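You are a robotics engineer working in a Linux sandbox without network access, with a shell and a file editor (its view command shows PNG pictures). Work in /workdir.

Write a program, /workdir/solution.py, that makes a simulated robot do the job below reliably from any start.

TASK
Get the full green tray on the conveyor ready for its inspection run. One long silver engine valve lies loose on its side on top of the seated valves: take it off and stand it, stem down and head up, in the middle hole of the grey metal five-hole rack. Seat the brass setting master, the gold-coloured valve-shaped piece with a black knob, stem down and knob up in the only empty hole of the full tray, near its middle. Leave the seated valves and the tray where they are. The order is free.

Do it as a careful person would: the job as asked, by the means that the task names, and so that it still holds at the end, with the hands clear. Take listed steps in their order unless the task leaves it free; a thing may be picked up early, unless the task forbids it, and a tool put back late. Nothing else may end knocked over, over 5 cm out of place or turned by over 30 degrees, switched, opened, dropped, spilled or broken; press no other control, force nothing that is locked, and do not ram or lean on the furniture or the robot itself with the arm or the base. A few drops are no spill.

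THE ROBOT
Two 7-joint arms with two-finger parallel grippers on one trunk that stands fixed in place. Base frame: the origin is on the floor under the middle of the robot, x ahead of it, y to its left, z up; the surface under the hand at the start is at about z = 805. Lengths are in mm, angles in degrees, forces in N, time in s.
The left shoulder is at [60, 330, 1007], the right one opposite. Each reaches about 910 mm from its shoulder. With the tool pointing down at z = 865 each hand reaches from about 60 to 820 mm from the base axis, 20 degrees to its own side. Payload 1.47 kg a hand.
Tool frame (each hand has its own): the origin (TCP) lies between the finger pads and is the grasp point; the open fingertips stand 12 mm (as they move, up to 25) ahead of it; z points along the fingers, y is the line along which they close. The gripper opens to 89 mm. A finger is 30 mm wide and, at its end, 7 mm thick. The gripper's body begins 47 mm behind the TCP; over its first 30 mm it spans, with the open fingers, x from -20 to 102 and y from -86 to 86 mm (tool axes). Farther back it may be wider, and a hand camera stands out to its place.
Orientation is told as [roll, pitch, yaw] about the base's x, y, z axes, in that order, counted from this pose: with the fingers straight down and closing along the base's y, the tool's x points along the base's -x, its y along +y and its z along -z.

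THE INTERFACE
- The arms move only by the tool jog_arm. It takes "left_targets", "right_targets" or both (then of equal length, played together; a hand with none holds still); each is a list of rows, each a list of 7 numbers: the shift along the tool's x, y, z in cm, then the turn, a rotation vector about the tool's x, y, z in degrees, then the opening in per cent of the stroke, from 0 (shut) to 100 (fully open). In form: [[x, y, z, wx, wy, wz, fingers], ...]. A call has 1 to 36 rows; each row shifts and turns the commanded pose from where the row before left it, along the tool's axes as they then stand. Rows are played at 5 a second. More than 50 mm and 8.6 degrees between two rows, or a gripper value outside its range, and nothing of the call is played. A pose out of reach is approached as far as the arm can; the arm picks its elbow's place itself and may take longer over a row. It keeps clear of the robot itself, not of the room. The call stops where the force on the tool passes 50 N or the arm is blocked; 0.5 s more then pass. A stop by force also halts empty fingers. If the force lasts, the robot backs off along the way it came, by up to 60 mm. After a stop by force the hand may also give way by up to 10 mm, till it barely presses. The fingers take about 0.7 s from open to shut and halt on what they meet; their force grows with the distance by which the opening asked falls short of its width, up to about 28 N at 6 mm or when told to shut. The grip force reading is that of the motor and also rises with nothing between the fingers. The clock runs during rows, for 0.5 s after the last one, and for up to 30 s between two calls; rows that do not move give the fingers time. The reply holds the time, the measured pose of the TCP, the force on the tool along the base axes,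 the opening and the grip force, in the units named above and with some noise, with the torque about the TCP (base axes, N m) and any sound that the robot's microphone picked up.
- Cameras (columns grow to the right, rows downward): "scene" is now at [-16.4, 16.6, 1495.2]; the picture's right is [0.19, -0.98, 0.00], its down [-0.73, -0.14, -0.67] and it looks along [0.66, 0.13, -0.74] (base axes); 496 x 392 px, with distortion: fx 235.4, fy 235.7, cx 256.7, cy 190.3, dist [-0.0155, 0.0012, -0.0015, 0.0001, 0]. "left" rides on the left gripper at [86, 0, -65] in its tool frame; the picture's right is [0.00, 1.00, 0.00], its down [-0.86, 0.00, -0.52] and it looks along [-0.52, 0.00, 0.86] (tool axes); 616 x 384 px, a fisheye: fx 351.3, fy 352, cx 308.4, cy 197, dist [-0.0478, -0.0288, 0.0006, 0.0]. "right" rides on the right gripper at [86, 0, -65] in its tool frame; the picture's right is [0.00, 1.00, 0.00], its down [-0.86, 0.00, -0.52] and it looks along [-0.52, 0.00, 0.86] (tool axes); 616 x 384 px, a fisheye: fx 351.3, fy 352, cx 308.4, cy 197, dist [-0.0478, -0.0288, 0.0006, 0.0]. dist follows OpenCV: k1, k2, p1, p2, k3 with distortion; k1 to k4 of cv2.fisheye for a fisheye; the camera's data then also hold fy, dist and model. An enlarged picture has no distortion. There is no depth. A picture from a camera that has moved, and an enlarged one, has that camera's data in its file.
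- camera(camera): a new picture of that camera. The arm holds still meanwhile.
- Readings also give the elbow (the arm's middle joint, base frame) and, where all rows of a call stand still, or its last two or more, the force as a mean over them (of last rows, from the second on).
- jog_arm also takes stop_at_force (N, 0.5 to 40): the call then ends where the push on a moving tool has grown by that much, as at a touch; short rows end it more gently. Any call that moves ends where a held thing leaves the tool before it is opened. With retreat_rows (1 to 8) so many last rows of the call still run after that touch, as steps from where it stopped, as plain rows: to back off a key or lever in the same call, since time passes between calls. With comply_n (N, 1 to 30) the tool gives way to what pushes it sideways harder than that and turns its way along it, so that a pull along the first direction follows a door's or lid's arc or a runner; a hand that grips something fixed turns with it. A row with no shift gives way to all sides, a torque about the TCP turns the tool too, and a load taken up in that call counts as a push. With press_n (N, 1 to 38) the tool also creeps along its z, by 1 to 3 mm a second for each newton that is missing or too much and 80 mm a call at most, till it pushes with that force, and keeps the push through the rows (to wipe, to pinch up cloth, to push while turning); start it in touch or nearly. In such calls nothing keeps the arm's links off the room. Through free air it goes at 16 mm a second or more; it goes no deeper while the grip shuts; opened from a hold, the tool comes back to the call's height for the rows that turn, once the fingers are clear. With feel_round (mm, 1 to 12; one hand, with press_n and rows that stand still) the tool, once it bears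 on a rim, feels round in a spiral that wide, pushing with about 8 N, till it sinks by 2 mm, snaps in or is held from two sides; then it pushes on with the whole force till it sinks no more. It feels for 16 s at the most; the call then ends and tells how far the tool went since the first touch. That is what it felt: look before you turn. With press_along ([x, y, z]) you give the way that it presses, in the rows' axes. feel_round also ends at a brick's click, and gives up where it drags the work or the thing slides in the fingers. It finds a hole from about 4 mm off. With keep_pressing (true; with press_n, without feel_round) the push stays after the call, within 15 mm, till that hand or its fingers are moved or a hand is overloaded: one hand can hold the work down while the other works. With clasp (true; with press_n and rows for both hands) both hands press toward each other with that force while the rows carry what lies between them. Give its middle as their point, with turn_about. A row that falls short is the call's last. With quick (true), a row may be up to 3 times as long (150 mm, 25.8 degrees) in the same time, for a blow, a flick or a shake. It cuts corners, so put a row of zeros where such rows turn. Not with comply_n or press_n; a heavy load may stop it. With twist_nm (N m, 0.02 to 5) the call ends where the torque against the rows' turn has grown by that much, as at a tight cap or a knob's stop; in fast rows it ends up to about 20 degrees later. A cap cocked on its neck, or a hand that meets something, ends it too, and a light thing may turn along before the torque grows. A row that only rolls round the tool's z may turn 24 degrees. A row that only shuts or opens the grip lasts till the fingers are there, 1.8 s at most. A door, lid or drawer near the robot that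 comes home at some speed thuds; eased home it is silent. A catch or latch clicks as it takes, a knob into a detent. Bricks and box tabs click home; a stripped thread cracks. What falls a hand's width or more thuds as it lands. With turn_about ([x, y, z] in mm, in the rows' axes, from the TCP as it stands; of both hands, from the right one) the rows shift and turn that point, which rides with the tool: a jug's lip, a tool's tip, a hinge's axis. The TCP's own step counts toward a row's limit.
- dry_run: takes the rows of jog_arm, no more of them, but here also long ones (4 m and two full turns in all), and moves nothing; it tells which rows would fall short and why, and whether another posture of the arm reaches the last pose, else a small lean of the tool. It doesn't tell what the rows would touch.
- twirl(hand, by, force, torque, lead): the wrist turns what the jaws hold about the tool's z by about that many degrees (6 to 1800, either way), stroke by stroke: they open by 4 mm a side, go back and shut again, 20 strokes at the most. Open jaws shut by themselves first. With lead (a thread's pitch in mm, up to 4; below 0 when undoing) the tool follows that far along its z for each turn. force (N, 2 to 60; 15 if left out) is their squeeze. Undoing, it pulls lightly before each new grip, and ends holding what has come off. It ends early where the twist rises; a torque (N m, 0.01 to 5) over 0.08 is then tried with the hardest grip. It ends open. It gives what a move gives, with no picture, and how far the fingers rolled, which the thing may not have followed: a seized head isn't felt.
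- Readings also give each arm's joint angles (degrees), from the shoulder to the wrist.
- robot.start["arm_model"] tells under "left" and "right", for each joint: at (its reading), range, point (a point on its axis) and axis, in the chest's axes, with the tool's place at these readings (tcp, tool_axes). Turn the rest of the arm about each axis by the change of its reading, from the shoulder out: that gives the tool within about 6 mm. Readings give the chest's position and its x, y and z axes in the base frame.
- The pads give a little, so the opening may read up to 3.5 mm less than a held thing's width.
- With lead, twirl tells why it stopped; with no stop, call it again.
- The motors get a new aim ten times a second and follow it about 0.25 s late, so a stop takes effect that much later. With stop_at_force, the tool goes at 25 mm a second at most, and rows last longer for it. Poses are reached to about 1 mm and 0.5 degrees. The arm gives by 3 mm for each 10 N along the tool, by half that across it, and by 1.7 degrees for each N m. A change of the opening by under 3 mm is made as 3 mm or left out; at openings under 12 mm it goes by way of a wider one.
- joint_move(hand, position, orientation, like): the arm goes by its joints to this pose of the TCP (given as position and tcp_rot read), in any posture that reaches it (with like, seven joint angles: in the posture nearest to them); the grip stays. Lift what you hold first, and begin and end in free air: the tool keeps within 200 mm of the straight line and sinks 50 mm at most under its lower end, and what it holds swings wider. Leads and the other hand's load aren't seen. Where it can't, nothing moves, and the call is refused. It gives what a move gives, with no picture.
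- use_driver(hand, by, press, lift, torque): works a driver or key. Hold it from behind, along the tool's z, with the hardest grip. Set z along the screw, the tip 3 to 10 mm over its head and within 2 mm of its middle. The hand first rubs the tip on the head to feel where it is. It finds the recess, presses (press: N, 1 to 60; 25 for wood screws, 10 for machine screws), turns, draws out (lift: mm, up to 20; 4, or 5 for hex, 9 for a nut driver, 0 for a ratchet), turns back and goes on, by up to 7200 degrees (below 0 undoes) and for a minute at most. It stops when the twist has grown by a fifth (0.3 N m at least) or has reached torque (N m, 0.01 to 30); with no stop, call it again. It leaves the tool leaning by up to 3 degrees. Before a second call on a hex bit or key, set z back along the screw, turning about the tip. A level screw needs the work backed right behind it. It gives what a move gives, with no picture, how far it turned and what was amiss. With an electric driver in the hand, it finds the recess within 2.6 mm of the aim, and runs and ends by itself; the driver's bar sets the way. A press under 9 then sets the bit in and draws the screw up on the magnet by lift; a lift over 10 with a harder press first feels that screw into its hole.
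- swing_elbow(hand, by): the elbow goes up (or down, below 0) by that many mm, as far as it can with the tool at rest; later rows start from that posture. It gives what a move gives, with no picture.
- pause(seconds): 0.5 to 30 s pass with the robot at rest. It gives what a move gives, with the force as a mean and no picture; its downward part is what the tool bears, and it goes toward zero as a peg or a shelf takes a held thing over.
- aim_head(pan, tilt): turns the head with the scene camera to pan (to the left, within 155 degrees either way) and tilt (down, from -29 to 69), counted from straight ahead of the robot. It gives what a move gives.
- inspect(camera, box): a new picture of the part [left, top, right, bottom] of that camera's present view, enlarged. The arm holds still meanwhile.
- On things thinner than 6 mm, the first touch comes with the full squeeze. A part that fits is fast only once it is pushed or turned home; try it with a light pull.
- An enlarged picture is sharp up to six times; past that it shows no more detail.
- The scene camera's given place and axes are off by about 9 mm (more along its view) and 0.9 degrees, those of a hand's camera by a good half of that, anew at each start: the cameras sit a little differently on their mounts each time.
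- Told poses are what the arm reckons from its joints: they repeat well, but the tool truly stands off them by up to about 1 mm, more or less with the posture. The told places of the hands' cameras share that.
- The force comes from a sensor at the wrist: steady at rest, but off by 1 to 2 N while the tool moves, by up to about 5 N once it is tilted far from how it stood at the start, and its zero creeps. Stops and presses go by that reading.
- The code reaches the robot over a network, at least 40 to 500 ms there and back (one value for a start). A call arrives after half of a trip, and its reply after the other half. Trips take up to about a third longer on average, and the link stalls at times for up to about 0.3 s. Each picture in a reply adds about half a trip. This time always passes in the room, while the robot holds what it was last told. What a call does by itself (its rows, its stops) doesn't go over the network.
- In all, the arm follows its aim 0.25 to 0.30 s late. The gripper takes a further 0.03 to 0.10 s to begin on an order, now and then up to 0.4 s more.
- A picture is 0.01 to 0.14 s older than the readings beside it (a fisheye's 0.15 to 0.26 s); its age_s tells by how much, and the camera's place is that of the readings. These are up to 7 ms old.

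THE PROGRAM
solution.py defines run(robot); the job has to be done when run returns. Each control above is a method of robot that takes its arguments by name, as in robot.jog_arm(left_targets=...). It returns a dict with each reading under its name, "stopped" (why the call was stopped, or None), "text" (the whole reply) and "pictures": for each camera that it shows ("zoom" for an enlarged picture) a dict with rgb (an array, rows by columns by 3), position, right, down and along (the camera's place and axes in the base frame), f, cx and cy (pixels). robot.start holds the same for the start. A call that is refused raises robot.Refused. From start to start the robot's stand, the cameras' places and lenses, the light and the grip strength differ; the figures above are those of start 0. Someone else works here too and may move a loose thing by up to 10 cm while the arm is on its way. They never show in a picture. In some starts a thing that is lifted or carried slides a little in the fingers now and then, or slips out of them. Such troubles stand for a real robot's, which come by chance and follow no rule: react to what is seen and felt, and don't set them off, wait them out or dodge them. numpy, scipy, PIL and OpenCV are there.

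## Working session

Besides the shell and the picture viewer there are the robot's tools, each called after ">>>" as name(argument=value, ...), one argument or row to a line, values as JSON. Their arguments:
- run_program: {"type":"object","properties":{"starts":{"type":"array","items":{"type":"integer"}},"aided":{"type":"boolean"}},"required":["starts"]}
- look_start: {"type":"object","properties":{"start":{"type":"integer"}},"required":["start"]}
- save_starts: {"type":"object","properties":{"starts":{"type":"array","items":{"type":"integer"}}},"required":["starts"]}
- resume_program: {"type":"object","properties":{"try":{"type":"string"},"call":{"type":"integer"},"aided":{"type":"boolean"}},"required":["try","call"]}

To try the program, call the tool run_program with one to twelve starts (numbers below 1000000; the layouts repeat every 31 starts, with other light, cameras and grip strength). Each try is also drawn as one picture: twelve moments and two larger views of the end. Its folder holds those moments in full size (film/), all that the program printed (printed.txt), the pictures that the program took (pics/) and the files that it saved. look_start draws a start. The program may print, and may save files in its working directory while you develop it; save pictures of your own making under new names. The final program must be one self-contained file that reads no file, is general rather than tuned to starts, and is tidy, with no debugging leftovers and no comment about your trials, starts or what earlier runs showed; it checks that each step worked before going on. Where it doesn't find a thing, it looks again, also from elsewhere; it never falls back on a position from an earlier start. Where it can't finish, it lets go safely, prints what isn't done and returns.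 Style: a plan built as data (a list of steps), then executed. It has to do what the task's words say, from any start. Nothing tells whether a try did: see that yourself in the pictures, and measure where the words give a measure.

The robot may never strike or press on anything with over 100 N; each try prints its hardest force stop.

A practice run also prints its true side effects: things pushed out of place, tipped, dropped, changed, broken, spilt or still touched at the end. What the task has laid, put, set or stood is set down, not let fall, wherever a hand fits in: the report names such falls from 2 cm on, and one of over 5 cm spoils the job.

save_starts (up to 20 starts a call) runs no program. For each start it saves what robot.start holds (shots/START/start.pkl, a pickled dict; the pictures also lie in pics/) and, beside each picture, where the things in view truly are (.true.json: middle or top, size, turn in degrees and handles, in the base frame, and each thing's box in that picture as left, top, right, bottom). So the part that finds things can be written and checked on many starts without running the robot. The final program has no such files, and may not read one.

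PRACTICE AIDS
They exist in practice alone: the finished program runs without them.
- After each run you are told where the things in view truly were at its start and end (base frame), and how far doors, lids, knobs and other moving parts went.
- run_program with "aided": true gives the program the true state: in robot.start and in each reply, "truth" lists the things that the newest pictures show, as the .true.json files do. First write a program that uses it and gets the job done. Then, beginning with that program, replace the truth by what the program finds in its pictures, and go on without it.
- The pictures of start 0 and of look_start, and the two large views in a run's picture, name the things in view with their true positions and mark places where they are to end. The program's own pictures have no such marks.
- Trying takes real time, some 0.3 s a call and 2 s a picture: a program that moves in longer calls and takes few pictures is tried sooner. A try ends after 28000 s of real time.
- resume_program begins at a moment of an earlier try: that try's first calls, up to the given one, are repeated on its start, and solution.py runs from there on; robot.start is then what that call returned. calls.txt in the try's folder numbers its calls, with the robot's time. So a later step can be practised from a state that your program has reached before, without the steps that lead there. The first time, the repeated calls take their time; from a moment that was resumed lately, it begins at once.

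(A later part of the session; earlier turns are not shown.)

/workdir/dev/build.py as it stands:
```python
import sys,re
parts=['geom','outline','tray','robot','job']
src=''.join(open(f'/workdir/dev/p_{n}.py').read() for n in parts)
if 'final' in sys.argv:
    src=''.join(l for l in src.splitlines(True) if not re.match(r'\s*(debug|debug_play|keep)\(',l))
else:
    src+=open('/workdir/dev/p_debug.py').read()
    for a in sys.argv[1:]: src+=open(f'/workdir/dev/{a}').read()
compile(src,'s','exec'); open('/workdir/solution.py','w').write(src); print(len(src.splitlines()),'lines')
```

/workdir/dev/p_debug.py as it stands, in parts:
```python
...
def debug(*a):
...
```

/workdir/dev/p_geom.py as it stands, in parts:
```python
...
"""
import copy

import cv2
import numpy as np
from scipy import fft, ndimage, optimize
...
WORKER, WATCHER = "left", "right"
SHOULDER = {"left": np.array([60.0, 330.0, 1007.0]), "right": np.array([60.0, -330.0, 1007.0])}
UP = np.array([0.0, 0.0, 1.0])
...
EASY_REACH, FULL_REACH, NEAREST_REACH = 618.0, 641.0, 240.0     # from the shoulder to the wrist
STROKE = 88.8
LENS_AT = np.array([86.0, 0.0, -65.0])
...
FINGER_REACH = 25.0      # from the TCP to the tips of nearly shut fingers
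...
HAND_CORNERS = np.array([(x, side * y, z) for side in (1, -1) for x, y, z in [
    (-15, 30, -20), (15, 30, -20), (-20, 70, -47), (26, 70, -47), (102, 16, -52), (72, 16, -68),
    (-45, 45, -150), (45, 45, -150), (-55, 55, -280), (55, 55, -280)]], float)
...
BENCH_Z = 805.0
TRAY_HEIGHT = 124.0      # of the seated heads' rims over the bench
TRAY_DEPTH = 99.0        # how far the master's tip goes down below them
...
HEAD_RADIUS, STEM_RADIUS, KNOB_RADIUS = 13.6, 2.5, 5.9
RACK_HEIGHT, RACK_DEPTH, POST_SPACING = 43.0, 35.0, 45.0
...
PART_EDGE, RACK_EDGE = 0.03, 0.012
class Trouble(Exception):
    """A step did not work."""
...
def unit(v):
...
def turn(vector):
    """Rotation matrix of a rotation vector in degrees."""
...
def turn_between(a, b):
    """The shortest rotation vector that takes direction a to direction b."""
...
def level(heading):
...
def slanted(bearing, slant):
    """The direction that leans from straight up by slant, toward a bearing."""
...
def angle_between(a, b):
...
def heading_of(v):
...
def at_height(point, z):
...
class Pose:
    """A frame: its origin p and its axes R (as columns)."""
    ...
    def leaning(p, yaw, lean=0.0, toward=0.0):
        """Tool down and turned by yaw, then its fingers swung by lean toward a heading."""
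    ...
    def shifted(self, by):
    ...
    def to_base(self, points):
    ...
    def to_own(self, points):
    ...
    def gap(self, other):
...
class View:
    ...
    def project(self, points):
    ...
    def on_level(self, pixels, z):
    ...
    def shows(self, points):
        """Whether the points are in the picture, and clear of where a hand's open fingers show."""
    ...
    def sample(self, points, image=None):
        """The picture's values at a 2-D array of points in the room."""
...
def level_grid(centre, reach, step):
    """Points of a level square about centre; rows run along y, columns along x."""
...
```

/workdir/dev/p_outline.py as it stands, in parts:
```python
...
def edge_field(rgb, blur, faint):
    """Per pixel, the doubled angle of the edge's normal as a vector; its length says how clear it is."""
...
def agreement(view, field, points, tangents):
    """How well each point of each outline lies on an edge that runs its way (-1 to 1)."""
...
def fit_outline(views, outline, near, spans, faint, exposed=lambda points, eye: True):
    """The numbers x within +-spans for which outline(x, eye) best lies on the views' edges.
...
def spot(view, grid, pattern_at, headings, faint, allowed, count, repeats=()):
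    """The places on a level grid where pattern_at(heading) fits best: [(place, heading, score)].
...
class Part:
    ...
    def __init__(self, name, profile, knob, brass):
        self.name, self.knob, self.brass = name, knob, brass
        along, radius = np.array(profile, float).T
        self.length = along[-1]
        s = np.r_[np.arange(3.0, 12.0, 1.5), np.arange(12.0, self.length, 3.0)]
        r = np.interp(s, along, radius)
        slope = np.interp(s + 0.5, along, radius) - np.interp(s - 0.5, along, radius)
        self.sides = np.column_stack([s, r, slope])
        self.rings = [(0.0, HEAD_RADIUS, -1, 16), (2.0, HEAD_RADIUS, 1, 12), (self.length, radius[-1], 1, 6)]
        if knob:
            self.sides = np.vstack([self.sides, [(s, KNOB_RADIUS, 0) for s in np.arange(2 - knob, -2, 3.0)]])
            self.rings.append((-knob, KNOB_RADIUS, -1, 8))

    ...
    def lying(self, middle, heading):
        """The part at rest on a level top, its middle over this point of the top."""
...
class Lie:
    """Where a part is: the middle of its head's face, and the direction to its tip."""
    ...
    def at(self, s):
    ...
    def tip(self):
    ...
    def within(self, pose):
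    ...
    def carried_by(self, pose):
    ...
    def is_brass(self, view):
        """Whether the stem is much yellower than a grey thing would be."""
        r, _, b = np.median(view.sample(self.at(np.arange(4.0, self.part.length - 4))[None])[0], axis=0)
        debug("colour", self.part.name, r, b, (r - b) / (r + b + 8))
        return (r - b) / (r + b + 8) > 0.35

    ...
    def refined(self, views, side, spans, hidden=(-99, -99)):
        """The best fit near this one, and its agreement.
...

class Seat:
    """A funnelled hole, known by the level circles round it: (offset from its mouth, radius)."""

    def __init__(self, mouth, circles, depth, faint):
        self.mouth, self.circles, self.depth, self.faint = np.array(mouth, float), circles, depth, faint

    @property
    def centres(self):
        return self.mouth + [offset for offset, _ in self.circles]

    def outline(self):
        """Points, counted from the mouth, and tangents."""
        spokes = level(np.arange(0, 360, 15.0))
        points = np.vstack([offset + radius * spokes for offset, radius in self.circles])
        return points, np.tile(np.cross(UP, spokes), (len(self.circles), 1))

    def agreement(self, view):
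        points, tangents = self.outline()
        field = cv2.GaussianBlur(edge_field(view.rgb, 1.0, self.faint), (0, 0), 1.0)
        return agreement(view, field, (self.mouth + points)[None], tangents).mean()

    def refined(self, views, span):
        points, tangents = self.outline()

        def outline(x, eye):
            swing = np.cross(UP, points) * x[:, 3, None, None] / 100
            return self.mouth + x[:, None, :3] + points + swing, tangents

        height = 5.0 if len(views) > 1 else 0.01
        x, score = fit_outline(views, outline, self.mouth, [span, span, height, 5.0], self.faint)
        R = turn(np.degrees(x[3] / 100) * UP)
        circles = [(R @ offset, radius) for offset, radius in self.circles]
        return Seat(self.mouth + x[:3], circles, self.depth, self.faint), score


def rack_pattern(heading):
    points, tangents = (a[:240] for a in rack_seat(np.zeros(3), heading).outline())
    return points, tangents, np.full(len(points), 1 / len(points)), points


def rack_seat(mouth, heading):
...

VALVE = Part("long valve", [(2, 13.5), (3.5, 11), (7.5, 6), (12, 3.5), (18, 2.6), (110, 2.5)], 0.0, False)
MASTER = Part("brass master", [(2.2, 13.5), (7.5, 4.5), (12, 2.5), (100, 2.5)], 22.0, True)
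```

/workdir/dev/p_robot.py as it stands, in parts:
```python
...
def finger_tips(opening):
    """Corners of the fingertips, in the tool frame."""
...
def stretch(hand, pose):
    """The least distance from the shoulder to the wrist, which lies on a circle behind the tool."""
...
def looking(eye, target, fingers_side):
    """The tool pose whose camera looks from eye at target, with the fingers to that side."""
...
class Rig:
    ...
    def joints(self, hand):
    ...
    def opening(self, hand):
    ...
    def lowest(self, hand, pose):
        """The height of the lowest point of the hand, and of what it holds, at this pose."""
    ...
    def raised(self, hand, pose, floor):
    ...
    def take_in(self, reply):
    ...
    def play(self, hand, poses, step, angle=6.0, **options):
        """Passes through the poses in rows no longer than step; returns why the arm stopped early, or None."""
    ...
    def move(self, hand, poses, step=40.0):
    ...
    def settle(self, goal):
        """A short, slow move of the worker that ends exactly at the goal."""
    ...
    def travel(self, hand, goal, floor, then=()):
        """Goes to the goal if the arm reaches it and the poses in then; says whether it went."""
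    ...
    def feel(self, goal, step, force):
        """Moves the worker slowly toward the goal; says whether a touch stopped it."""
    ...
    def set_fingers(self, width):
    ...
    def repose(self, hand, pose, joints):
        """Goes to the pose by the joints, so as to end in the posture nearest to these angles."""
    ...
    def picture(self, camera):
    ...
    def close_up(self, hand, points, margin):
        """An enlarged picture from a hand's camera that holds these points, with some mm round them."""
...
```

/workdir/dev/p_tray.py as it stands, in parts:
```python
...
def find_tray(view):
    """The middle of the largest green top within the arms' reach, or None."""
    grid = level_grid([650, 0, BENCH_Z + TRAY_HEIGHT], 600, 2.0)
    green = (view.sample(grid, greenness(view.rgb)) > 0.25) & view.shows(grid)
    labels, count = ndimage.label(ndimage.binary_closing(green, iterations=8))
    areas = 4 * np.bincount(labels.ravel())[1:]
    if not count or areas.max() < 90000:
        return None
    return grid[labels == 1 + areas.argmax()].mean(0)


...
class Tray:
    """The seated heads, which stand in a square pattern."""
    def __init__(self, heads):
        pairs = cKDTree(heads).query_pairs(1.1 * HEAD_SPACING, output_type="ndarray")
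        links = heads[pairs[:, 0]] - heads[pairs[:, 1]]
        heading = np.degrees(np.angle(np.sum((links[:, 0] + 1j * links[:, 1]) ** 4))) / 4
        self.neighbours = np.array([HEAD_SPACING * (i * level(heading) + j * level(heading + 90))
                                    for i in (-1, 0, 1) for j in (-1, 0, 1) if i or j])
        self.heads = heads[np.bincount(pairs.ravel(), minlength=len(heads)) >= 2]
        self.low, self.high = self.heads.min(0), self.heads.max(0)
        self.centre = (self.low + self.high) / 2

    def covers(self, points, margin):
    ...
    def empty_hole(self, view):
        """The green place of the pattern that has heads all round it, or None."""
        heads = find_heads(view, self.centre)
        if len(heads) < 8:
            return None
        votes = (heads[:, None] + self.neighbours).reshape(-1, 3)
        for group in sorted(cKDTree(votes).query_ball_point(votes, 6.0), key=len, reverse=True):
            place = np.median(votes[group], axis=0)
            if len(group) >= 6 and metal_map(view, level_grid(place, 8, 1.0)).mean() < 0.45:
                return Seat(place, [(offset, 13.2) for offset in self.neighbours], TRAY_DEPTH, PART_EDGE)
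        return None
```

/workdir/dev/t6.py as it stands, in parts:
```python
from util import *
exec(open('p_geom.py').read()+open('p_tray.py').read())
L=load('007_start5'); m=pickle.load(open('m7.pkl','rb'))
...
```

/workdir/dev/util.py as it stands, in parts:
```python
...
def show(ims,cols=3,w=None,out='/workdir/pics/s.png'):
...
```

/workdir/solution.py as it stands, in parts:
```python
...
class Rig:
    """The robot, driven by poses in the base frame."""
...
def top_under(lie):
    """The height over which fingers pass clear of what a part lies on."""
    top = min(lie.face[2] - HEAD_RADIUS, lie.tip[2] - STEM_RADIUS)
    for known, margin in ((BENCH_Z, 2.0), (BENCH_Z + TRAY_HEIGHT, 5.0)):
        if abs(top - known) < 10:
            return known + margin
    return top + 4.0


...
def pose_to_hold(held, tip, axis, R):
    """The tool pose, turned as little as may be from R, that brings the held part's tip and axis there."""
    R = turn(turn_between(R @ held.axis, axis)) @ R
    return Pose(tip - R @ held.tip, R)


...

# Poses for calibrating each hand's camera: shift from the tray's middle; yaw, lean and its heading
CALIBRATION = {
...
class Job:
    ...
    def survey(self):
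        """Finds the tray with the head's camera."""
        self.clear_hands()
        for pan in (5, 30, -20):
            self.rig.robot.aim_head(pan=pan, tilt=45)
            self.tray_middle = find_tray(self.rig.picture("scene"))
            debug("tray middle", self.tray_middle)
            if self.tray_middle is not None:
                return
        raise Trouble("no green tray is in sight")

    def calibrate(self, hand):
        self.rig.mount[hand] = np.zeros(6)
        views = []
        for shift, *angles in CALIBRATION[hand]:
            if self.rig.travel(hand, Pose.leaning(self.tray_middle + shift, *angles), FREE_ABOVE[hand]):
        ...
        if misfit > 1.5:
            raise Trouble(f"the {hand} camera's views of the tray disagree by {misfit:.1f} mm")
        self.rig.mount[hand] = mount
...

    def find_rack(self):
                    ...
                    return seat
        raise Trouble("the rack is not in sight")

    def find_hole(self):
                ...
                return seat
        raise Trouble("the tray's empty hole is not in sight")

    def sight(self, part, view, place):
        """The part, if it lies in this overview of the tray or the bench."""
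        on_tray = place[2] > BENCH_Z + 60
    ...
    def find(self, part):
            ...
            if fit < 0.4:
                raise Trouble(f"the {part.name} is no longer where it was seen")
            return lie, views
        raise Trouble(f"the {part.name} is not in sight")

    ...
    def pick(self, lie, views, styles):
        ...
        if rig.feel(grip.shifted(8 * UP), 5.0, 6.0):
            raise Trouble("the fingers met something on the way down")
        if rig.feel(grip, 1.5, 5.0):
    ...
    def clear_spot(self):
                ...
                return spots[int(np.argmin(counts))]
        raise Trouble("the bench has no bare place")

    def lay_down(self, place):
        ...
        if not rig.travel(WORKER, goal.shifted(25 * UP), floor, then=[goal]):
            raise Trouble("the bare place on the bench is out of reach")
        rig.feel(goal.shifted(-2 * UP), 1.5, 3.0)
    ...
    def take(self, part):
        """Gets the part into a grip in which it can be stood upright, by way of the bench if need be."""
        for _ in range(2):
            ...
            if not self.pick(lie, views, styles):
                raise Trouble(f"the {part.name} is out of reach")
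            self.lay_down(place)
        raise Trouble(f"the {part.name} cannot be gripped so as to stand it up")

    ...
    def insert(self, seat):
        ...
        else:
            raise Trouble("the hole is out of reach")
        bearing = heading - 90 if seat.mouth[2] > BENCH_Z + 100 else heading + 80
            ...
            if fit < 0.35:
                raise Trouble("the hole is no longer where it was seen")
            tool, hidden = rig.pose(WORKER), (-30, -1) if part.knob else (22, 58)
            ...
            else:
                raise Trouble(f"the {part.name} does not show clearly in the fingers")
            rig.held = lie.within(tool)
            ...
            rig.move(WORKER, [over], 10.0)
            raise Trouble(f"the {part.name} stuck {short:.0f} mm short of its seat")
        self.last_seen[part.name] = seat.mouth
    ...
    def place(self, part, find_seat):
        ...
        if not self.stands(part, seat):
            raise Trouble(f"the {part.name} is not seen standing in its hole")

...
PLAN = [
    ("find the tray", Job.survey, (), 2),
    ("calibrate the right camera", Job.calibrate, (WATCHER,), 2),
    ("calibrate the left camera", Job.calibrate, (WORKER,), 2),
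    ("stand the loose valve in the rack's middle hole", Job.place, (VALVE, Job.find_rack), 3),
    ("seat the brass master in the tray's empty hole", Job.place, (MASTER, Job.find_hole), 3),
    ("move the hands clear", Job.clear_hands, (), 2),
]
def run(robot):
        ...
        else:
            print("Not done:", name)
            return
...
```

View /workdir/pics/s.png

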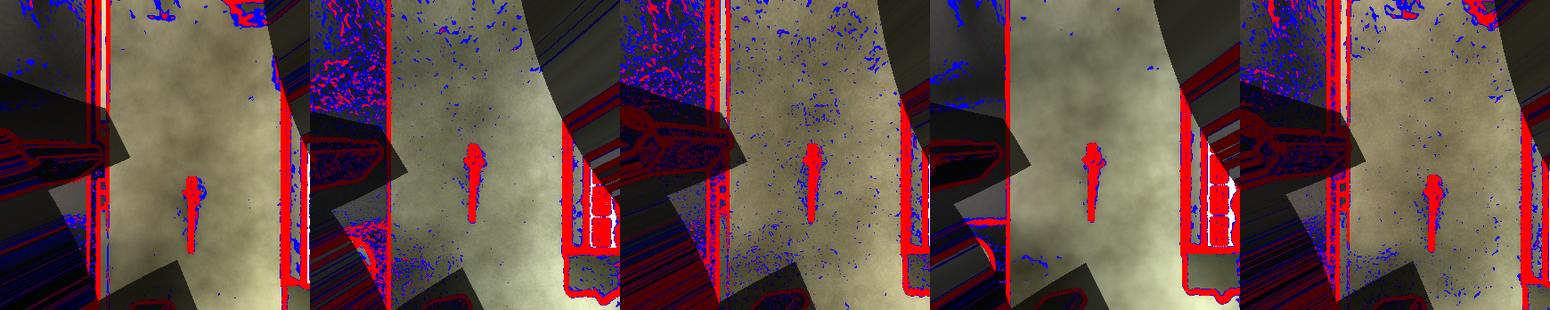

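```bash
cd /workdir/dev; cat > p_job.py <<'E'


# ---------------------------------------------------------------- grips

class Clutter:
    """The edges that show on the bench: of the things on it, but for one lying part, and of the bench itself."""

    def __init__(self, view, centre, but=None):
        grid = level_grid(at_height(centre, BENCH_Z), 280, 2.0)
        clear = np.linalg.norm(edge_field(view.rgb, 1.5, 0.05), axis=2)
        labels, _ = ndimage.label((view.sample(grid, clear) > 0.35) & view.shows(grid))
        points = grid[(labels > 0) & (np.bincount(labels.ravel())[labels] > 15)]
        if but:
            body = but.at(np.arange(-but.part.knob, but.part.length, 3.0))
            seen = view.on_level(view.project(body), BENCH_Z)
            points = points[cKDTree(np.vstack([seen, body])[:, :2]).query(points[:, :2])[0] > 26]
        self.edges = cKDTree(points[:, :2])

    def distance(self, points):
        return self.edges.query(points[:, :2])[0]

    def in_the_way(self, pose):
        """How much of the hand, at this pose, is low over something."""
        corners = np.vstack([finger_tips(OPEN_TO_PICK), HAND_CORNERS])
        points = pose.to_base(np.vstack([corners * [k, k, 1] for k in np.linspace(0.2, 1, 5)]))
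        return np.clip(1 - (points[:, 2] - BENCH_Z) / 75, 0, 1) @ (self.distance(points) < 12)


def top_under(lie):
    """The height over which fingers pass clear of what a part lies on."""
    top = min(lie.face[2] - HEAD_RADIUS, lie.tip[2] - STEM_RADIUS)
    for known, margin in ((BENCH_Z, 2.5), (TRAY_Z, 4.5)):
        if abs(top - known) < 10:
            return known + margin
    return top + 4.0


def grip_pose(lie, lean, camera_side, roll):
    """The tool pose that takes a lying part between the fingertips, by its knob if it has one.

    The fingers lean toward its tip by lean and about its length by roll.
    The camera is on its head's side (camera_side 1) or on its tip's side (-1)."""
    along = unit(at_height(lie.axis, 0))
    z = turn(roll * along) @ (np.sin(np.radians(lean)) * along - np.cos(np.radians(lean)) * UP)
    x = -camera_side * unit(along - np.dot(along, z) * z)
    R = np.column_stack([x, np.cross(z, x), z])
    tips = finger_tips(opening_for(lie.part, roll)) @ R.T
    through = lie.at(-11.0 if lie.part.knob else 38.0)
    p = through + z * min((through[2] + tips[:, 2].min() - top_under(lie)) / -z[2], 10.0 - FINGER_REACH)
    if lie.part.knob:
        p -= along * (((p + tips - lie.face) @ lie.axis).max() + 4.5)
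    return Pose(p, R)


def opening_for(part, roll):
    """Fingers that lean about the part's length open less, so that the lower one stays off the top."""
    return part.thickness + 10 if roll else OPEN_TO_PICK


def bite(lie, grip):
    """The length of the part's axis that lies well between the fingers."""
    s = np.arange(-lie.part.knob, 0) if lie.part.knob else np.arange(15, lie.part.length)
    x, _, z = grip.to_own(lie.at(s)).T
    return np.sum((np.abs(x) < 14) & (z < FINGER_REACH - 1.5))


def can_stand_up(held):
    """Whether this grip lets the part be stood upright with the hand above it and the camera uppermost."""
    x, y, z = held.axis
    return x < 0 and abs(y) < 0.2 and 0.3 < z < 0.75


def pose_to_hold(held, tip, axis, R):
    """The tool pose, turned as little as may be from R, that brings the held part's tip and axis there."""
    R = turn(turn_between(R @ held.axis, axis)) @ R
    return Pose(tip - R @ held.tip, R)


def best_fit(lie, views, span):
    """The lying part's place in these views: flat on its top, unless it fits much better otherwise."""
    flat, flat_fit = lie.refined(views, UP, [span, 0.5, span, 0.5, span])
    free, free_fit = lie.refined(views, UP, [span, 8, span, 8, span])
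    debug("best_fit", flat.face, flat.tip, flat_fit, "free", free.face, free.tip, free_fit)
    return (free, free_fit) if free_fit > flat_fit + 0.12 else (flat, flat_fit)


# ---------------------------------------------------------------- the job

OPEN_TO_PICK, OPEN_TO_LEAVE = 36.0, 55.0
UPRIGHT_GRIPS = [(25, 1, 0)]    # lean, camera's side and roll, as in grip_pose
CARRY_GRIPS = [(lean, side, roll) for lean in (0, -15, 15, -30, 30, -40, -50) for side in (1, -1)
               for roll in (0, -12, 12, -22, 22, -32, 32)]

PARKED = {"left": Pose.leaning([330, 420, 1130], 130), "right": Pose.leaning([330, -380, 1130], -130)}
PARKED_JOINTS = {"left": [5, -37, -14, 122, -8, 95, -57], "right": [15, -40, -15, 122, -10, 96, -48]}
OVER_TRAY, OVER_GAUGES = BENCH_Z + 165, BENCH_Z + 265     # heights that clear the tray, and the gauges to its right

# Poses for calibrating each hand's camera: shift from the tray's middle; yaw, lean and its heading
CALIBRATION = {
    "left": [((-220, 0, 160), 30, 0, 0), ((-180, 60, 140), 90, 20, -10), ((-100, -45, 140), 180, 45, 0),
             ((-100, -95, 140), 250, 30, 0), ((-180, -45, 150), 305, 10, 0)],
    "right": [((-220, -195, 180), -5, 15, 30), ((-200, -195, 180), -60, 30, 90), ((-120, -115, 180), -150, 45, 30),
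              ((-140, -115, 180), -230, 30, 30), ((-200, -205, 180), -280, 15, 30)]}


class Job:
    def __init__(self, robot):
        self.rig = Rig(robot)
        self.tray_middle = self.tray = None
        self.seats = {}         # for each part, its hole as last seen
        self.last_seen = {}     # for each part, where it was last known to be
        self.rest = None        # a bare place on the bench for the held part: its middle and heading

    # ---- getting about

    def floor(self, hand, goal):
        """The height that clears everything between the hand and the goal."""
        rightmost = min(self.rig.pose(hand).p[1], goal.p[1])
        among_gauges = hand == WATCHER or (self.tray and rightmost < self.tray.low[1] - 60)
        return OVER_GAUGES if among_gauges else OVER_TRAY

    def park(self, hand):
        rig, goal = self.rig, PARKED[hand]
        if rig.pose(hand).gap(goal)[0] > 10 and not rig.travel(hand, goal, self.floor(hand, goal)):
            rig.play(hand, [rig.raised(hand, rig.pose(hand), OVER_GAUGES + 50)], 25.0)
            rig.repose(hand, goal, PARKED_JOINTS[hand])
        if np.abs(rig.joints(hand) - PARKED_JOINTS[hand]).max() > 45 and not (hand == WORKER and rig.held):
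            rig.repose(hand, goal, PARKED_JOINTS[hand])

    def clear_hands(self):
        self.park(WATCHER)
        self.park(WORKER)

    def look(self, hand, target, distance, wanted, within=45.0):
        """Points a hand's camera at the target from as near the wanted direction as is easily reached."""
        rig, home, options = self.rig, heading_of(SHOULDER[hand] - target), []
        across = unit(np.cross(wanted, level(home + 1)))
        for off, round_about in [(0, 0), *product(np.arange(9, within + 1, 9), range(0, 360, 30))]:
            way = turn(off * turn(round_about * wanted) @ across) @ wanted
            for twist in (0, 35, -35, 70, -70, 105, -105) if way[2] > 0.5 else ():
                pose = looking(target + distance * way, target, level(home + twist))
                pose = pose.shifted(max(0.0, self.floor(hand, pose) - rig.lowest(hand, pose)) * way / way[2])
                if NEAREST_REACH < stretch(hand, pose) < EASY_REACH and pose.R[2, 2] < -0.25:
                    options.append((off + abs(twist) / 12, pose))
        poses = [pose for _, pose in sorted(options, key=lambda option: option[0])]
        return any(rig.travel(hand, pose, self.floor(hand, pose)) for pose in poses[:4] + poses[4:100:8])

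    def view_pair(self, hand, points, bearing):
        """Two close-ups of these points, slanting down from either side of a bearing."""
        target = (points.min(0) + points.max(0)) / 2
        nearer = np.sign((self.rig.pose(hand).to_base(LENS_AT) - target) @ level(bearing + 90)) or 1
        views = []
        for by in (25 * nearer, -25 * nearer):
            if not self.look(hand, target, 300, slanted(bearing + by, 45), 20):
                raise Trouble(f"the {hand} hand cannot get a view of the hole")
            views.append(self.rig.close_up(hand, points, 20))
        return views

    # ---- getting ready

    def survey(self):
        """Finds the tray with the head's camera."""
        self.clear_hands()
        for pan in (5, 30, -20):
            self.rig.take_in(self.rig.robot.aim_head(pan=pan, tilt=45))
            self.tray_middle = find_tray(self.rig.picture("scene"))
            debug("tray middle", self.tray_middle)
            if self.tray_middle is not None:
                return
        raise Trouble("no green tray is in sight")

    def calibrate(self, hand):
        """Finds how a hand's camera really sits, from its views of the tray."""
        self.clear_hands()
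        self.rig.mount[hand] = np.zeros(6)
        views = []
        for shift, *angles in CALIBRATION[hand]:
            pose = Pose.leaning(self.tray_middle + shift, *angles)
            while stretch(hand, pose) > EASY_REACH:
                pose = pose.shifted(5 * unit(at_height(SHOULDER[hand] - pose.p, 0)))
            if self.rig.travel(hand, pose, self.floor(hand, pose)):
                views.append(self.rig.picture(hand))
        mount, heads, misfit = calibrate(views, self.tray_middle)
        debug("mount", hand, mount, len(heads), heads[0, 2], misfit)
        if misfit > 1.5:
            raise Trouble(f"the {hand} camera's views of the tray disagree by {misfit:.1f} mm")
        self.rig.mount[hand] = mount
        if hand == WORKER:
            self.tray = Tray(heads)
            debug("tray", self.tray.low, self.tray.high)

    # ---- finding things

    def bench_places(self):
        return [np.array([self.tray.low[0] - back, y, BENCH_Z]) for back in (320, 220, 410)
                for y in (200, 30, -140, -310, 370, -480, 540)]

    def tray_places(self):
        return [self.tray.centre + [dx, dy, 0] for dx in (-70, 70) for dy in (-150, 0, 150)]

    def overview(self, place):
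        """A picture of some 150 mm round the place, from as straight above as may be; or None."""
        self.park(WATCHER)
        self.rig.set_fingers(STROKE)
        return self.rig.close_up(WORKER, [place], 150) if self.look(WORKER, place, 330, UP) else None

    def find_rack(self, known):
        places = by_distance(self.bench_places(), SHOULDER[WATCHER] + [300, 0, 0])
        for place in [known.mouth, *places] if known else places:
            place = at_height(place, BENCH_Z + RACK_HEIGHT)
            if not self.look(WATCHER, place, 330, slanted(0, 20)):
                continue
            for mouth, heading, score in spot(self.rig.picture(WATCHER), level_grid(place, 220, 1.5), rack_pattern,
                                              np.arange(0, 180, 2.0), RACK_EDGE, 1, 2):
                debug("rack spot", mouth, heading, score)
                if score > 0.35 and self.look(WATCHER, mouth, 300, slanted(0, 20)):
                    seat = rack_seat(mouth, heading)
                    seat = seat.confirmed([self.rig.close_up(WATCHER, seat.centres, 25)])
                    if seat:
                        return seat
        raise Trouble("the rack is not in sight")

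    def find_hole(self, known):
        if known:
            return known
        for place in [self.tray.centre, *self.tray_places()]:
            view = self.overview(place)
            seat = view and self.tray.empty_hole(view)
            if seat:
                debug("hole", seat.mouth)
                return seat
        raise Trouble("the tray's empty hole is not in sight")

    def sight(self, part, view, place):
        """The part, if it lies in this overview of the tray or the bench."""
        on_tray = place[2] > BENCH_Z + 60
        grid = level_grid(place + 4 * UP, 190, 1.0)
        allowed, repeats = (self.tray.covers(grid, 25), self.tray.neighbours) if on_tray else (1, ())
        for middle, heading, score in spot(view, grid, part.pattern, np.arange(0, 360, 3.0), PART_EDGE,
                                           allowed, 3, repeats):
            debug("spot", part.name, middle, heading, score)
            if score < 0.15:
                break
            fits = [part.lying(at_height(middle, place[2]), heading + flip).refined([view], UP, [30, 0.5, 12, 0.5, 12])
                    for flip in (0, 180)]
            debug("   fit", [(lie.face, lie.tip, round(fit, 2)) for lie, fit in fits])
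            lie, fit = max(fits, key=lambda pair: pair[1])
            if fit > 0.42 and view.shows(lie.ends).all() and lie.is_brass(view) == part.brass:
                return lie
        return None

    def find(self, part):
        """Where the loose part lies."""
        tray, bench = self.tray_places(), self.bench_places()
        places = bench + tray if part.brass else tray + bench
        if part in self.last_seen:
            last = self.last_seen[part]
            places = [at_height(last, TRAY_Z if self.tray.covers(last, 30) else BENCH_Z), *by_distance(places, last)]
        for place in places:
            view = self.overview(place)
            lie = view and self.sight(part, view, place)
            if not lie:
                continue
            self.last_seen[part] = lie.middle
            views, over = [view], unit(view.eye.p - place)
            for by in (28, -28):
                if self.look(WORKER, lie.middle, 220, turn(by * lie.axis) @ over):
                    views.append(self.rig.close_up(WORKER, lie.ends, 25))
            lie, fit = best_fit(lie, views, 10)
            debug("found", part.name, lie.face, lie.tip, fit)
            if fit < 0.25:
                raise Trouble(f"the {part.name} is no longer where it was seen")
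            return lie
        raise Trouble(f"the {part.name} is not in sight")

    def find_rest(self):
        """Finds a bare place on the bench where a part can lie, head to the right, and be gripped anew."""
        room = np.outer(np.arange(-130, 61, 5.0), level(90))
        for place in by_distance(self.bench_places()[:5], [0, 0, 0]):
            if not self.look(WORKER, place, 350, UP):
                continue
            view = self.rig.picture(WORKER)
            clutter = Clutter(view, place)
            middles = [p for p in level_grid(place, 80, 10.0).reshape(-1, 3)
                       if all(view.shows(p + room + [side, 0, 0]).all() for side in (-50, 0, 50))]
            scores = [min(clutter.distance(p + room).min(), 90) - np.linalg.norm(p - place) / 10 for p in middles]
            debug("rest", len(middles), scores and max(scores), scores and middles[int(np.argmax(scores))])
            if middles and max(scores) > 45:
                self.rest = middles[int(np.argmax(scores))], 90.0
                return
        raise Trouble("the bench has no bare place")

    # ---- handling

    def good_grips(self, lie, styles, clutter):
        """Those of the grips that hold well, are within reach and stay clear, the easiest first."""
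        options = []
        for style in styles:
            grip = grip_pose(lie, *style)
            reach, crowding = stretch(WORKER, grip), clutter.in_the_way(grip) if clutter else 0.0
            clearance = grip.to_base(HAND_CORNERS)[:, 2].min() - top_under(lie)
            if reach < FULL_REACH and bite(lie, grip) >= 6 and clearance > 12:
                cost = abs(style[0]) / 15 + abs(style[2]) / 6 + (style[1] < 0) + max(0, reach - EASY_REACH) / 5
                options.append((cost + 10 * crowding, crowding, style))
        debug("grips", [(round(c, 1), round(k, 1), s) for c, k, s in sorted(options)[:4]])
        return [style for _, crowding, style in sorted(options) if crowding < 0.3 or styles is CARRY_GRIPS][:20]

    def pick(self, lie, styles):
        """Picks the part up with the first of these grips that the arm reaches; says whether there was one."""
        rig, part = self.rig, lie.part
        for style in styles:
            grip = grip_pose(lie, *style)
            if rig.travel(WORKER, grip.shifted(-70 * grip.R[:, 2]), self.floor(WORKER, grip), then=[grip]):
                break
        else:
            return False
        seen, fit = lie.refined([rig.close_up(WORKER, lie.ends, 20)], UP, [6, 0.2, 6, 0.2, 6])
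        debug("hover", style, seen.face, seen.tip, fit)
        if fit < 0.3 or np.linalg.norm(seen.face - lie.face) > 7:
            raise Trouble(f"the {part.name} is no longer where it was seen")
        lie = Lie(part, seen.face - 0.7 * np.dot(seen.face - lie.face, seen.axis) * seen.axis, seen.axis)
        grip = grip_pose(lie, *style)
        rig.set_fingers(opening_for(part, style[2]))
        if rig.feel(grip.shifted(-9 * grip.R[:, 2]), 5.0, 5.0):
            raise Trouble("the fingers met something on the way down")
        if rig.feel(grip, 1.5, 4.0):
            rig.move(WORKER, [rig.pose(WORKER).shifted(-2 * grip.R[:, 2])])
        rig.set_fingers(0.0)
        if not part.thickness - 4.2 < rig.opening(WORKER) < part.thickness + 1.8:
            raise Trouble(f"the fingers shut to {rig.opening(WORKER)} mm, not on the {part.name}")
        held = lie.within(rig.pose(WORKER))
        debug("held", held.face, held.axis)
        rig.held = Lie(part, held.face * [1, 0, 1], held.axis * [1, 0, 1])
        rig.move(WORKER, [rig.pose(WORKER).shifted(15 * (UP - grip.R[:, 2]))], 10.0)
        return True

    def let_go(self):
        rig = self.rig
        if rig.held:
            self.last_seen[rig.held.part], rig.held = rig.held.carried_by(rig.pose(WORKER)).middle, None
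        rig.set_fingers(max(OPEN_TO_LEAVE, rig.fingers[WORKER]))
        rig.move(WORKER, [rig.pose(WORKER).shifted(10 * UP - 70 * rig.pose(WORKER).R[:, 2])], 15.0)

    def carrying_floor(self, goal):
        """Over the open bench a part is carried low; elsewhere high enough to clear what stands there."""
        if max(self.rig.pose(WORKER).p[0], goal.p[0]) < self.tray.low[0] - 260:
            return BENCH_Z + RACK_HEIGHT + 25
        return OVER_TRAY

    def lay_down(self):
        rig, (middle, heading) = self.rig, self.rest
        self.park(WATCHER)
        for turned in (heading, heading - 20, heading + 20):
            lie, tool = rig.held.part.lying(middle, turned), rig.pose(WORKER)
            R = turn(turn_between(tool.R[:, 1], unit(at_height(tool.R[:, 1], 0)))) @ tool.R
            if abs(tool.R[:, 1] @ UP) > 0.1 or not can_stand_up(rig.held):
                R = tool.R
            R = turn((turned - heading_of(np.sign(-rig.held.axis[0]) * np.cross(UP, R[:, 1]))) * UP) @ R
            goal = pose_to_hold(rig.held, lie.tip, lie.axis, R)
            if rig.travel(WORKER, goal.shifted(20 * UP), self.carrying_floor(goal), then=[goal]):
                rig.feel(goal.shifted(-2 * UP), 1.5, 3.0)
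                return self.let_go()
        raise Trouble("the bare place on the bench is out of reach")

    def take(self, part):
        """Gets the part into a grip in which it can be stood upright, by way of the bench if need be."""
        rig = self.rig
        for _ in range(3):
            if rig.held and not can_stand_up(rig.held):
                self.lay_down()
            if rig.held:
                return
            lie, clutter = self.find(part), None
            on_bench = lie.face[2] < BENCH_Z + 30
            at_rest = self.rest and np.linalg.norm(lie.middle - self.rest[0]) < 30
            if on_bench and not at_rest and self.look(WORKER, lie.face, 330, UP):
                clutter = Clutter(rig.picture(WORKER), lie.face, but=lie)
            if on_bench:
                self.rest = at_height(lie.middle, BENCH_Z), heading_of(lie.axis)
                if self.pick(lie, self.good_grips(lie, UPRIGHT_GRIPS, clutter)):
                    return
            self.find_rest()
            if not self.pick(lie, self.good_grips(lie, CARRY_GRIPS, clutter)):
                raise Trouble(f"the {part.name} is out of reach")
        raise Trouble(f"the {part.name} cannot be gripped so as to stand it up")

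    def bring_over(self, seat):
        """Carries the held part to stand upright over the seat; returns the bearing from which to watch it."""
        rig = self.rig
        self.park(WATCHER)
        outward = heading_of(seat.mouth - SHOULDER[WORKER])
        for heading in (min(outward, -35), outward - 10, outward + 15, outward - 25):
            R = Pose.leaning(seat.mouth, heading + 180, 58, heading).R
            over, home = (pose_to_hold(rig.held, seat.mouth + h * UP, -UP, R) for h in (25, -seat.depth))
            there = rig.pose(WORKER).gap(over)[0] < 30
            if rig.travel(WORKER, over, seat.mouth[2] + 10 if there else self.carrying_floor(over), then=[home]):
                return heading - 90 if seat.mouth[2] > BENCH_Z + 100 else heading + 80
        raise Trouble("the hole is out of reach")

    def line_up(self, seat, bearing):
        """Watches the held part and the seat, and moves the part till it is upright right over the mouth."""
        rig, part = self.rig, self.rig.held.part
        for _ in range(4):
            views = self.view_pair(WATCHER, np.vstack([seat.centres, seat.mouth + (30 + part.length) * UP]), bearing)
            seat = seat.confirmed(views)
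            if not seat:
                raise Trouble("the hole is no longer where it was seen")
            self.seats[part] = seat
            tool, hidden = rig.pose(WORKER), (-30, -1) if part.knob else (22, 58)
            for spans in ([12, 3, 8, 3, 12], [30, 4, 30, 4, 55]):
                lie, fit = rig.held.carried_by(tool).refined(views, tool.R[:, 1], spans, hidden)
                debug("in hand", lie.face, lie.tip, fit, "was", rig.held.carried_by(tool).face, rig.held.carried_by(tool).tip)
                if fit > 0.42:
                    break
            else:
                raise Trouble(f"the {part.name} does not show clearly in the fingers")
            rig.held = lie.within(tool)
            if not can_stand_up(rig.held):
                raise Trouble(f"the {part.name} has turned in the fingers")
            over = pose_to_hold(rig.held, seat.mouth + 15 * UP, -UP, tool.R)
            rig.settle(over)
            if np.linalg.norm((lie.tip - seat.mouth)[:2]) < 4 and angle_between(lie.axis, -UP) < 3:
                return over
        raise Trouble(f"the {part.name} does not stay lined up with its hole")

    def insert(self, seat):
        rig, part = self.rig, self.rig.held.part
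        over = self.line_up(seat, self.bring_over(seat))
        home = over.shifted(-(15 + seat.depth) * UP)
        if not rig.feel(home.shifted(7 * UP), 3.0, 5.0):
            rig.feel(home.shifted(-1 * UP), 1.0, 3.0)
        short = rig.pose(WORKER).p[2] - home.p[2]
        debug("short", short)
        if short > 12:
            rig.move(WORKER, [over], 10.0)
            raise Trouble(f"the {part.name} stuck {short:.0f} mm short of its seat")
        self.let_go()

    def stands(self, part):
        """Whether the part is seen upright and all the way down in its seat."""
        self.park(WATCHER)
        self.rig.set_fingers(STROKE)
        seat = self.seats[part]
        proud = part.length - seat.depth
        points = np.vstack([seat.centres, seat.mouth + (proud + part.knob) * UP])
        views = self.view_pair(WORKER, points, heading_of(SHOULDER[WORKER] - seat.mouth))
        seat = seat.confirmed(views)
        if not seat:
            return False
        lie, fit = Lie(part, seat.mouth + proud * UP, -UP).refined(
            views, level(0), [8, 2 + proud / 7, 2 + proud / 7, 3, 3], (proud + 2, 200))
        debug("stands", part.name, lie.face, lie.tip, fit)
        return fit > 0.4 and abs(lie.face[2] - seat.mouth[2] - proud) < 5

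    def place(self, part, find_seat):
        """Gets the part to stand in its seat, from whatever state it is in."""
        if self.rig.held and self.rig.held.part is not part:
            self.lay_down()
        self.seats[part] = find_seat(self, self.seats.get(part))
        if not self.rig.held and part in self.last_seen:
            if np.linalg.norm((self.last_seen[part] - self.seats[part].mouth)[:2]) < 30 and self.stands(part):
                return
        self.take(part)
        self.insert(self.seats[part])
        if not self.stands(part):
            raise Trouble(f"the {part.name} is not seen standing in its hole")

    def recover(self):
        """After a trouble: notes where a part fell, and takes an empty hand back from whatever it is near."""
        rig = self.rig
        if rig.lost:
            self.last_seen[rig.lost.part], rig.lost = rig.lost.middle, None
        if not rig.held and rig.fingers[WORKER] < STROKE:
            self.let_go()

    def finish(self):
        if self.rig.held:
            self.lay_down()
        self.clear_hands()


def by_distance(places, point):
    return sorted(places, key=lambda place: np.linalg.norm((place - point)[:2]))


Step = namedtuple("Step", "aim action arguments tries vital")

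PLAN = [
    Step("find the tray", Job.survey, (), 3, True),
    Step("calibrate the right camera", Job.calibrate, (WATCHER,), 3, True),
    Step("calibrate the left camera", Job.calibrate, (WORKER,), 3, True),
    Step("stand the loose valve in the rack's middle hole", Job.place, (VALVE, Job.find_rack), 6, False),
    Step("seat the brass master in the tray's empty hole", Job.place, (MASTER, Job.find_hole), 6, False),
    Step("see that the valve still stands in the rack", Job.place, (VALVE, Job.find_rack), 2, False),
    Step("move the hands clear", Job.finish, (), 3, False),
]


def attempt(job, step):
    """Tries a step till it works or its tries are used up; says whether it worked."""
    for number in range(step.tries):
        try:
            if number:
                job.recover()
            step.action(job, *step.arguments)
            return True
        except (Trouble, job.rig.robot.Refused) as trouble:
            print(f"Trying to {step.aim}: {trouble}.")
            debug("TROUBLE", step.aim, trouble)
    return False


def run(robot):
    job, undone = Job(robot), []
    for number, step in enumerate(PLAN):
        if not attempt(job, step):
            undone += PLAN[number:] if step.vital else [step]
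            if step.vital:
                break
    print("Not done: " + "; ".join(step.aim for step in undone) + "." if undone else "Done.")
E
python3 - <<'E'
s=open('p_geom.py').read()
s=s.replace("import copy\n","import copy\nfrom collections import namedtuple\nfrom itertools import product\n")
s=s.replace("TRAY_HEIGHT = 124.0      # of the seated heads' rims over the bench","TRAY_Z = BENCH_Z + 124    # the seated heads' rims")
open('p_geom.py','w').write(s)
s=open('p_tray.py').read()
s=s.replace("BENCH_Z + TRAY_HEIGHT","TRAY_Z").replace("self.centre = (self.low + self.high) / 2","self.centre = at_height((self.low + self.high) / 2, TRAY_Z)")
s=s.replace("return Seat(place, [(offset, 13.2) for offset in self.neighbours], TRAY_DEPTH, PART_EDGE)","return Seat(place, self.neighbours, [(0, 13.2)], TRAY_DEPTH, PART_EDGE, 4)")
open('p_tray.py','w').write(s)
s=open('p_outline.py').read()
s=s.replace('''        self.length = along[-1]
''','''        self.length = along[-1]
        self.thickness = 2 * (KNOB_RADIUS if knob else STEM_RADIUS)     # where it is gripped
''')
i=s.index('class Seat:'); j=s.index('VALVE = Part')
s=s[:i]+'''class Seat:
    """A funnelled hole, known by like marks at offsets from its mouth, of which at least so many must show.

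    A mark is made of level circles: (depth under the mouth, radius)."""

    def __init__(self, mouth, offsets, circles, depth, faint, needed):
        self.mouth, self.offsets, self.circles = np.array(mouth, float), offsets, circles
        self.depth, self.faint, self.needed = depth, faint, needed

    @property
    def centres(self):
        return self.mouth + self.offsets

    def outline(self):
        """Points, counted from the mouth, and tangents; mark after mark."""
        spokes = level(np.arange(0, 360, 15.0))
        points = np.vstack([offset - sunk * UP + radius * spokes
                            for offset in self.offsets for sunk, radius in self.circles])
        return points, np.tile(np.cross(UP, spokes), (len(points) // len(spokes), 1))

    def marks_seen(self, view):
        points, tangents = self.outline()
        field = cv2.GaussianBlur(edge_field(view.rgb, 1.0, self.faint), (0, 0), 1.0)
        return agreement(view, field, (self.mouth + points)[None], tangents).reshape(len(self.offsets), -1).mean(1)

    def confirmed(self, views):
        """The seat as these views show it, within some mm of this one; None if it is not there."""
        points, tangents = self.outline()

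        def outline(x, eye):
            swing = np.cross(UP, points) * x[:, 3, None, None] / 100
            return self.mouth + x[:, None, :3] + points + swing, tangents

        x, fit = fit_outline(views, outline, self.mouth, [8, 8, 6 if len(views) > 1 else 0.01, 5], self.faint)
        seat = copy.copy(self)
        seat.mouth, seat.offsets = self.mouth + x[:3], self.offsets @ turn(np.degrees(x[3] / 100) * UP).T
        marks = np.max([seat.marks_seen(view) for view in views], 0)
        debug("seat", seat.mouth, fit, marks)
        return seat if fit > 0.35 and (marks > 0.3).sum() >= self.needed else None


def rack_seat(mouth, heading):
    posts = np.outer(np.arange(-2, 3), POST_SPACING * level(heading))
    return Seat(mouth, posts, [(0, 11.5), (0, 14.5), (8, 3.75)], RACK_DEPTH, RACK_EDGE, 5)


def rack_pattern(heading):
    points, tangents = rack_seat(np.zeros(3), heading).outline()
    rims = points[:, 2] == 0
    return points[rims], tangents[rims], np.full(rims.sum(), 1 / rims.sum()), points[rims]


'''+s[j:]
s=s.replace("(r + b + 8) > 0.35","(r + b + 8) > 0.29")
open('p_outline.py','w').write(s)
E
python3 build.py
```

```text
1294 lines
```

```bash
cd /workdir/dev; python3 - <<'E'
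s=open('p_job.py').read()
i=s.index('            lie, tool = rig.held.part.lying(middle, turned)'); j=s.index('            goal = pose_to_hold(rig.held, lie.tip, lie.axis, R)')
s=s[:i]+'''            lie = rig.held.part.lying(middle, turned)
            R = Pose.leaning(middle, turned if rig.held.axis[0] < 0 else turned + 180).R
'''+s[j:]
s=s.replace('''            at_rest = self.rest and np.linalg.norm(lie.middle - self.rest[0]) < 30
''','''            at_rest = self.rest and np.abs(lie.ends - part.lying(*self.rest).ends).max() < 30
''')
i=s.index('        grip = grip_pose(lie, *style)\n        rig.set_fingers'); j=s.index('    def carrying_floor')
s=s[:i]+'''        self.close_on(lie, grip_pose(lie, *style), opening_for(part, style[2]))
        return True

    def close_on(self, lie, grip, opening):
        rig, part, ahead = self.rig, lie.part, grip.R[:, 2]
        rig.set_fingers(opening)
        if rig.feel(grip.shifted(-9 * ahead), 5.0, 5.0):
            self.let_go(opening)
            raise Trouble("the fingers met something on the way down")
        if rig.feel(grip, 1.5, 4.0):
            rig.move(WORKER, [rig.pose(WORKER).shifted(-2 * ahead)])
        rig.set_fingers(0.0)
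        width = rig.opening(WORKER)
        if not part.thickness - 4.2 < width < part.thickness + 1.8:
            self.let_go(max(opening, width + 6))
            raise Trouble(f"the fingers shut to {width} mm, not on the {part.name}")
        held = lie.within(rig.pose(WORKER))
        debug("held", held.face, held.axis)
        rig.held = Lie(part, held.face * [1, 0, 1], held.axis * [1, 0, 1])
        rig.move(WORKER, [rig.pose(WORKER).shifted(15 * (UP - ahead))], 10.0)

    def let_go(self, opening=OPEN_TO_LEAVE):
        rig = self.rig
        if rig.held:
            self.last_seen[rig.held.part], rig.held = rig.held.carried_by(rig.pose(WORKER)).middle, None
        rig.set_fingers(opening)
        rig.move(WORKER, [rig.pose(WORKER).shifted(10 * UP - 70 * rig.pose(WORKER).R[:, 2])], 15.0)

'''+s[j:]
s=s.replace('''        if not rig.held and rig.fingers[WORKER] < STROKE:
            self.let_go()''','''        if not rig.held and rig.fingers[WORKER] == 0:
            self.let_go()''')
s=s.replace('''    def find_rack(self, known):
''','''    def find_rack(self, known):
        tool = self.rig.pose(WORKER)
        if known and np.linalg.norm((tool.p - known.mouth)[:2]) < 120:
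            self.rig.move(WORKER, [tool.shifted([20, 170, 15])])
''')
open('p_job.py','w').write(s)
E
python3 build.py
cat > dbg.sh <<'E'
#!/bin/bash
# usage: dbg.sh run [from-pattern] [n]
f=$(ls -d /workdir/runs/$1* | head -1)/debug.txt
awk -v p="${2:-.}" 'f||$0~p{f=1;print}' $f | grep -v "every row is in reach" | sed -e 's/left hand would fall short://; s/right hand would fall short://; s/  */ /g; s/\[ /[/g; s/array//g; s/np.float64//g' | cut -c1-${W:-190} | head -${3:-150}
E
```

```text
1300 lines
```

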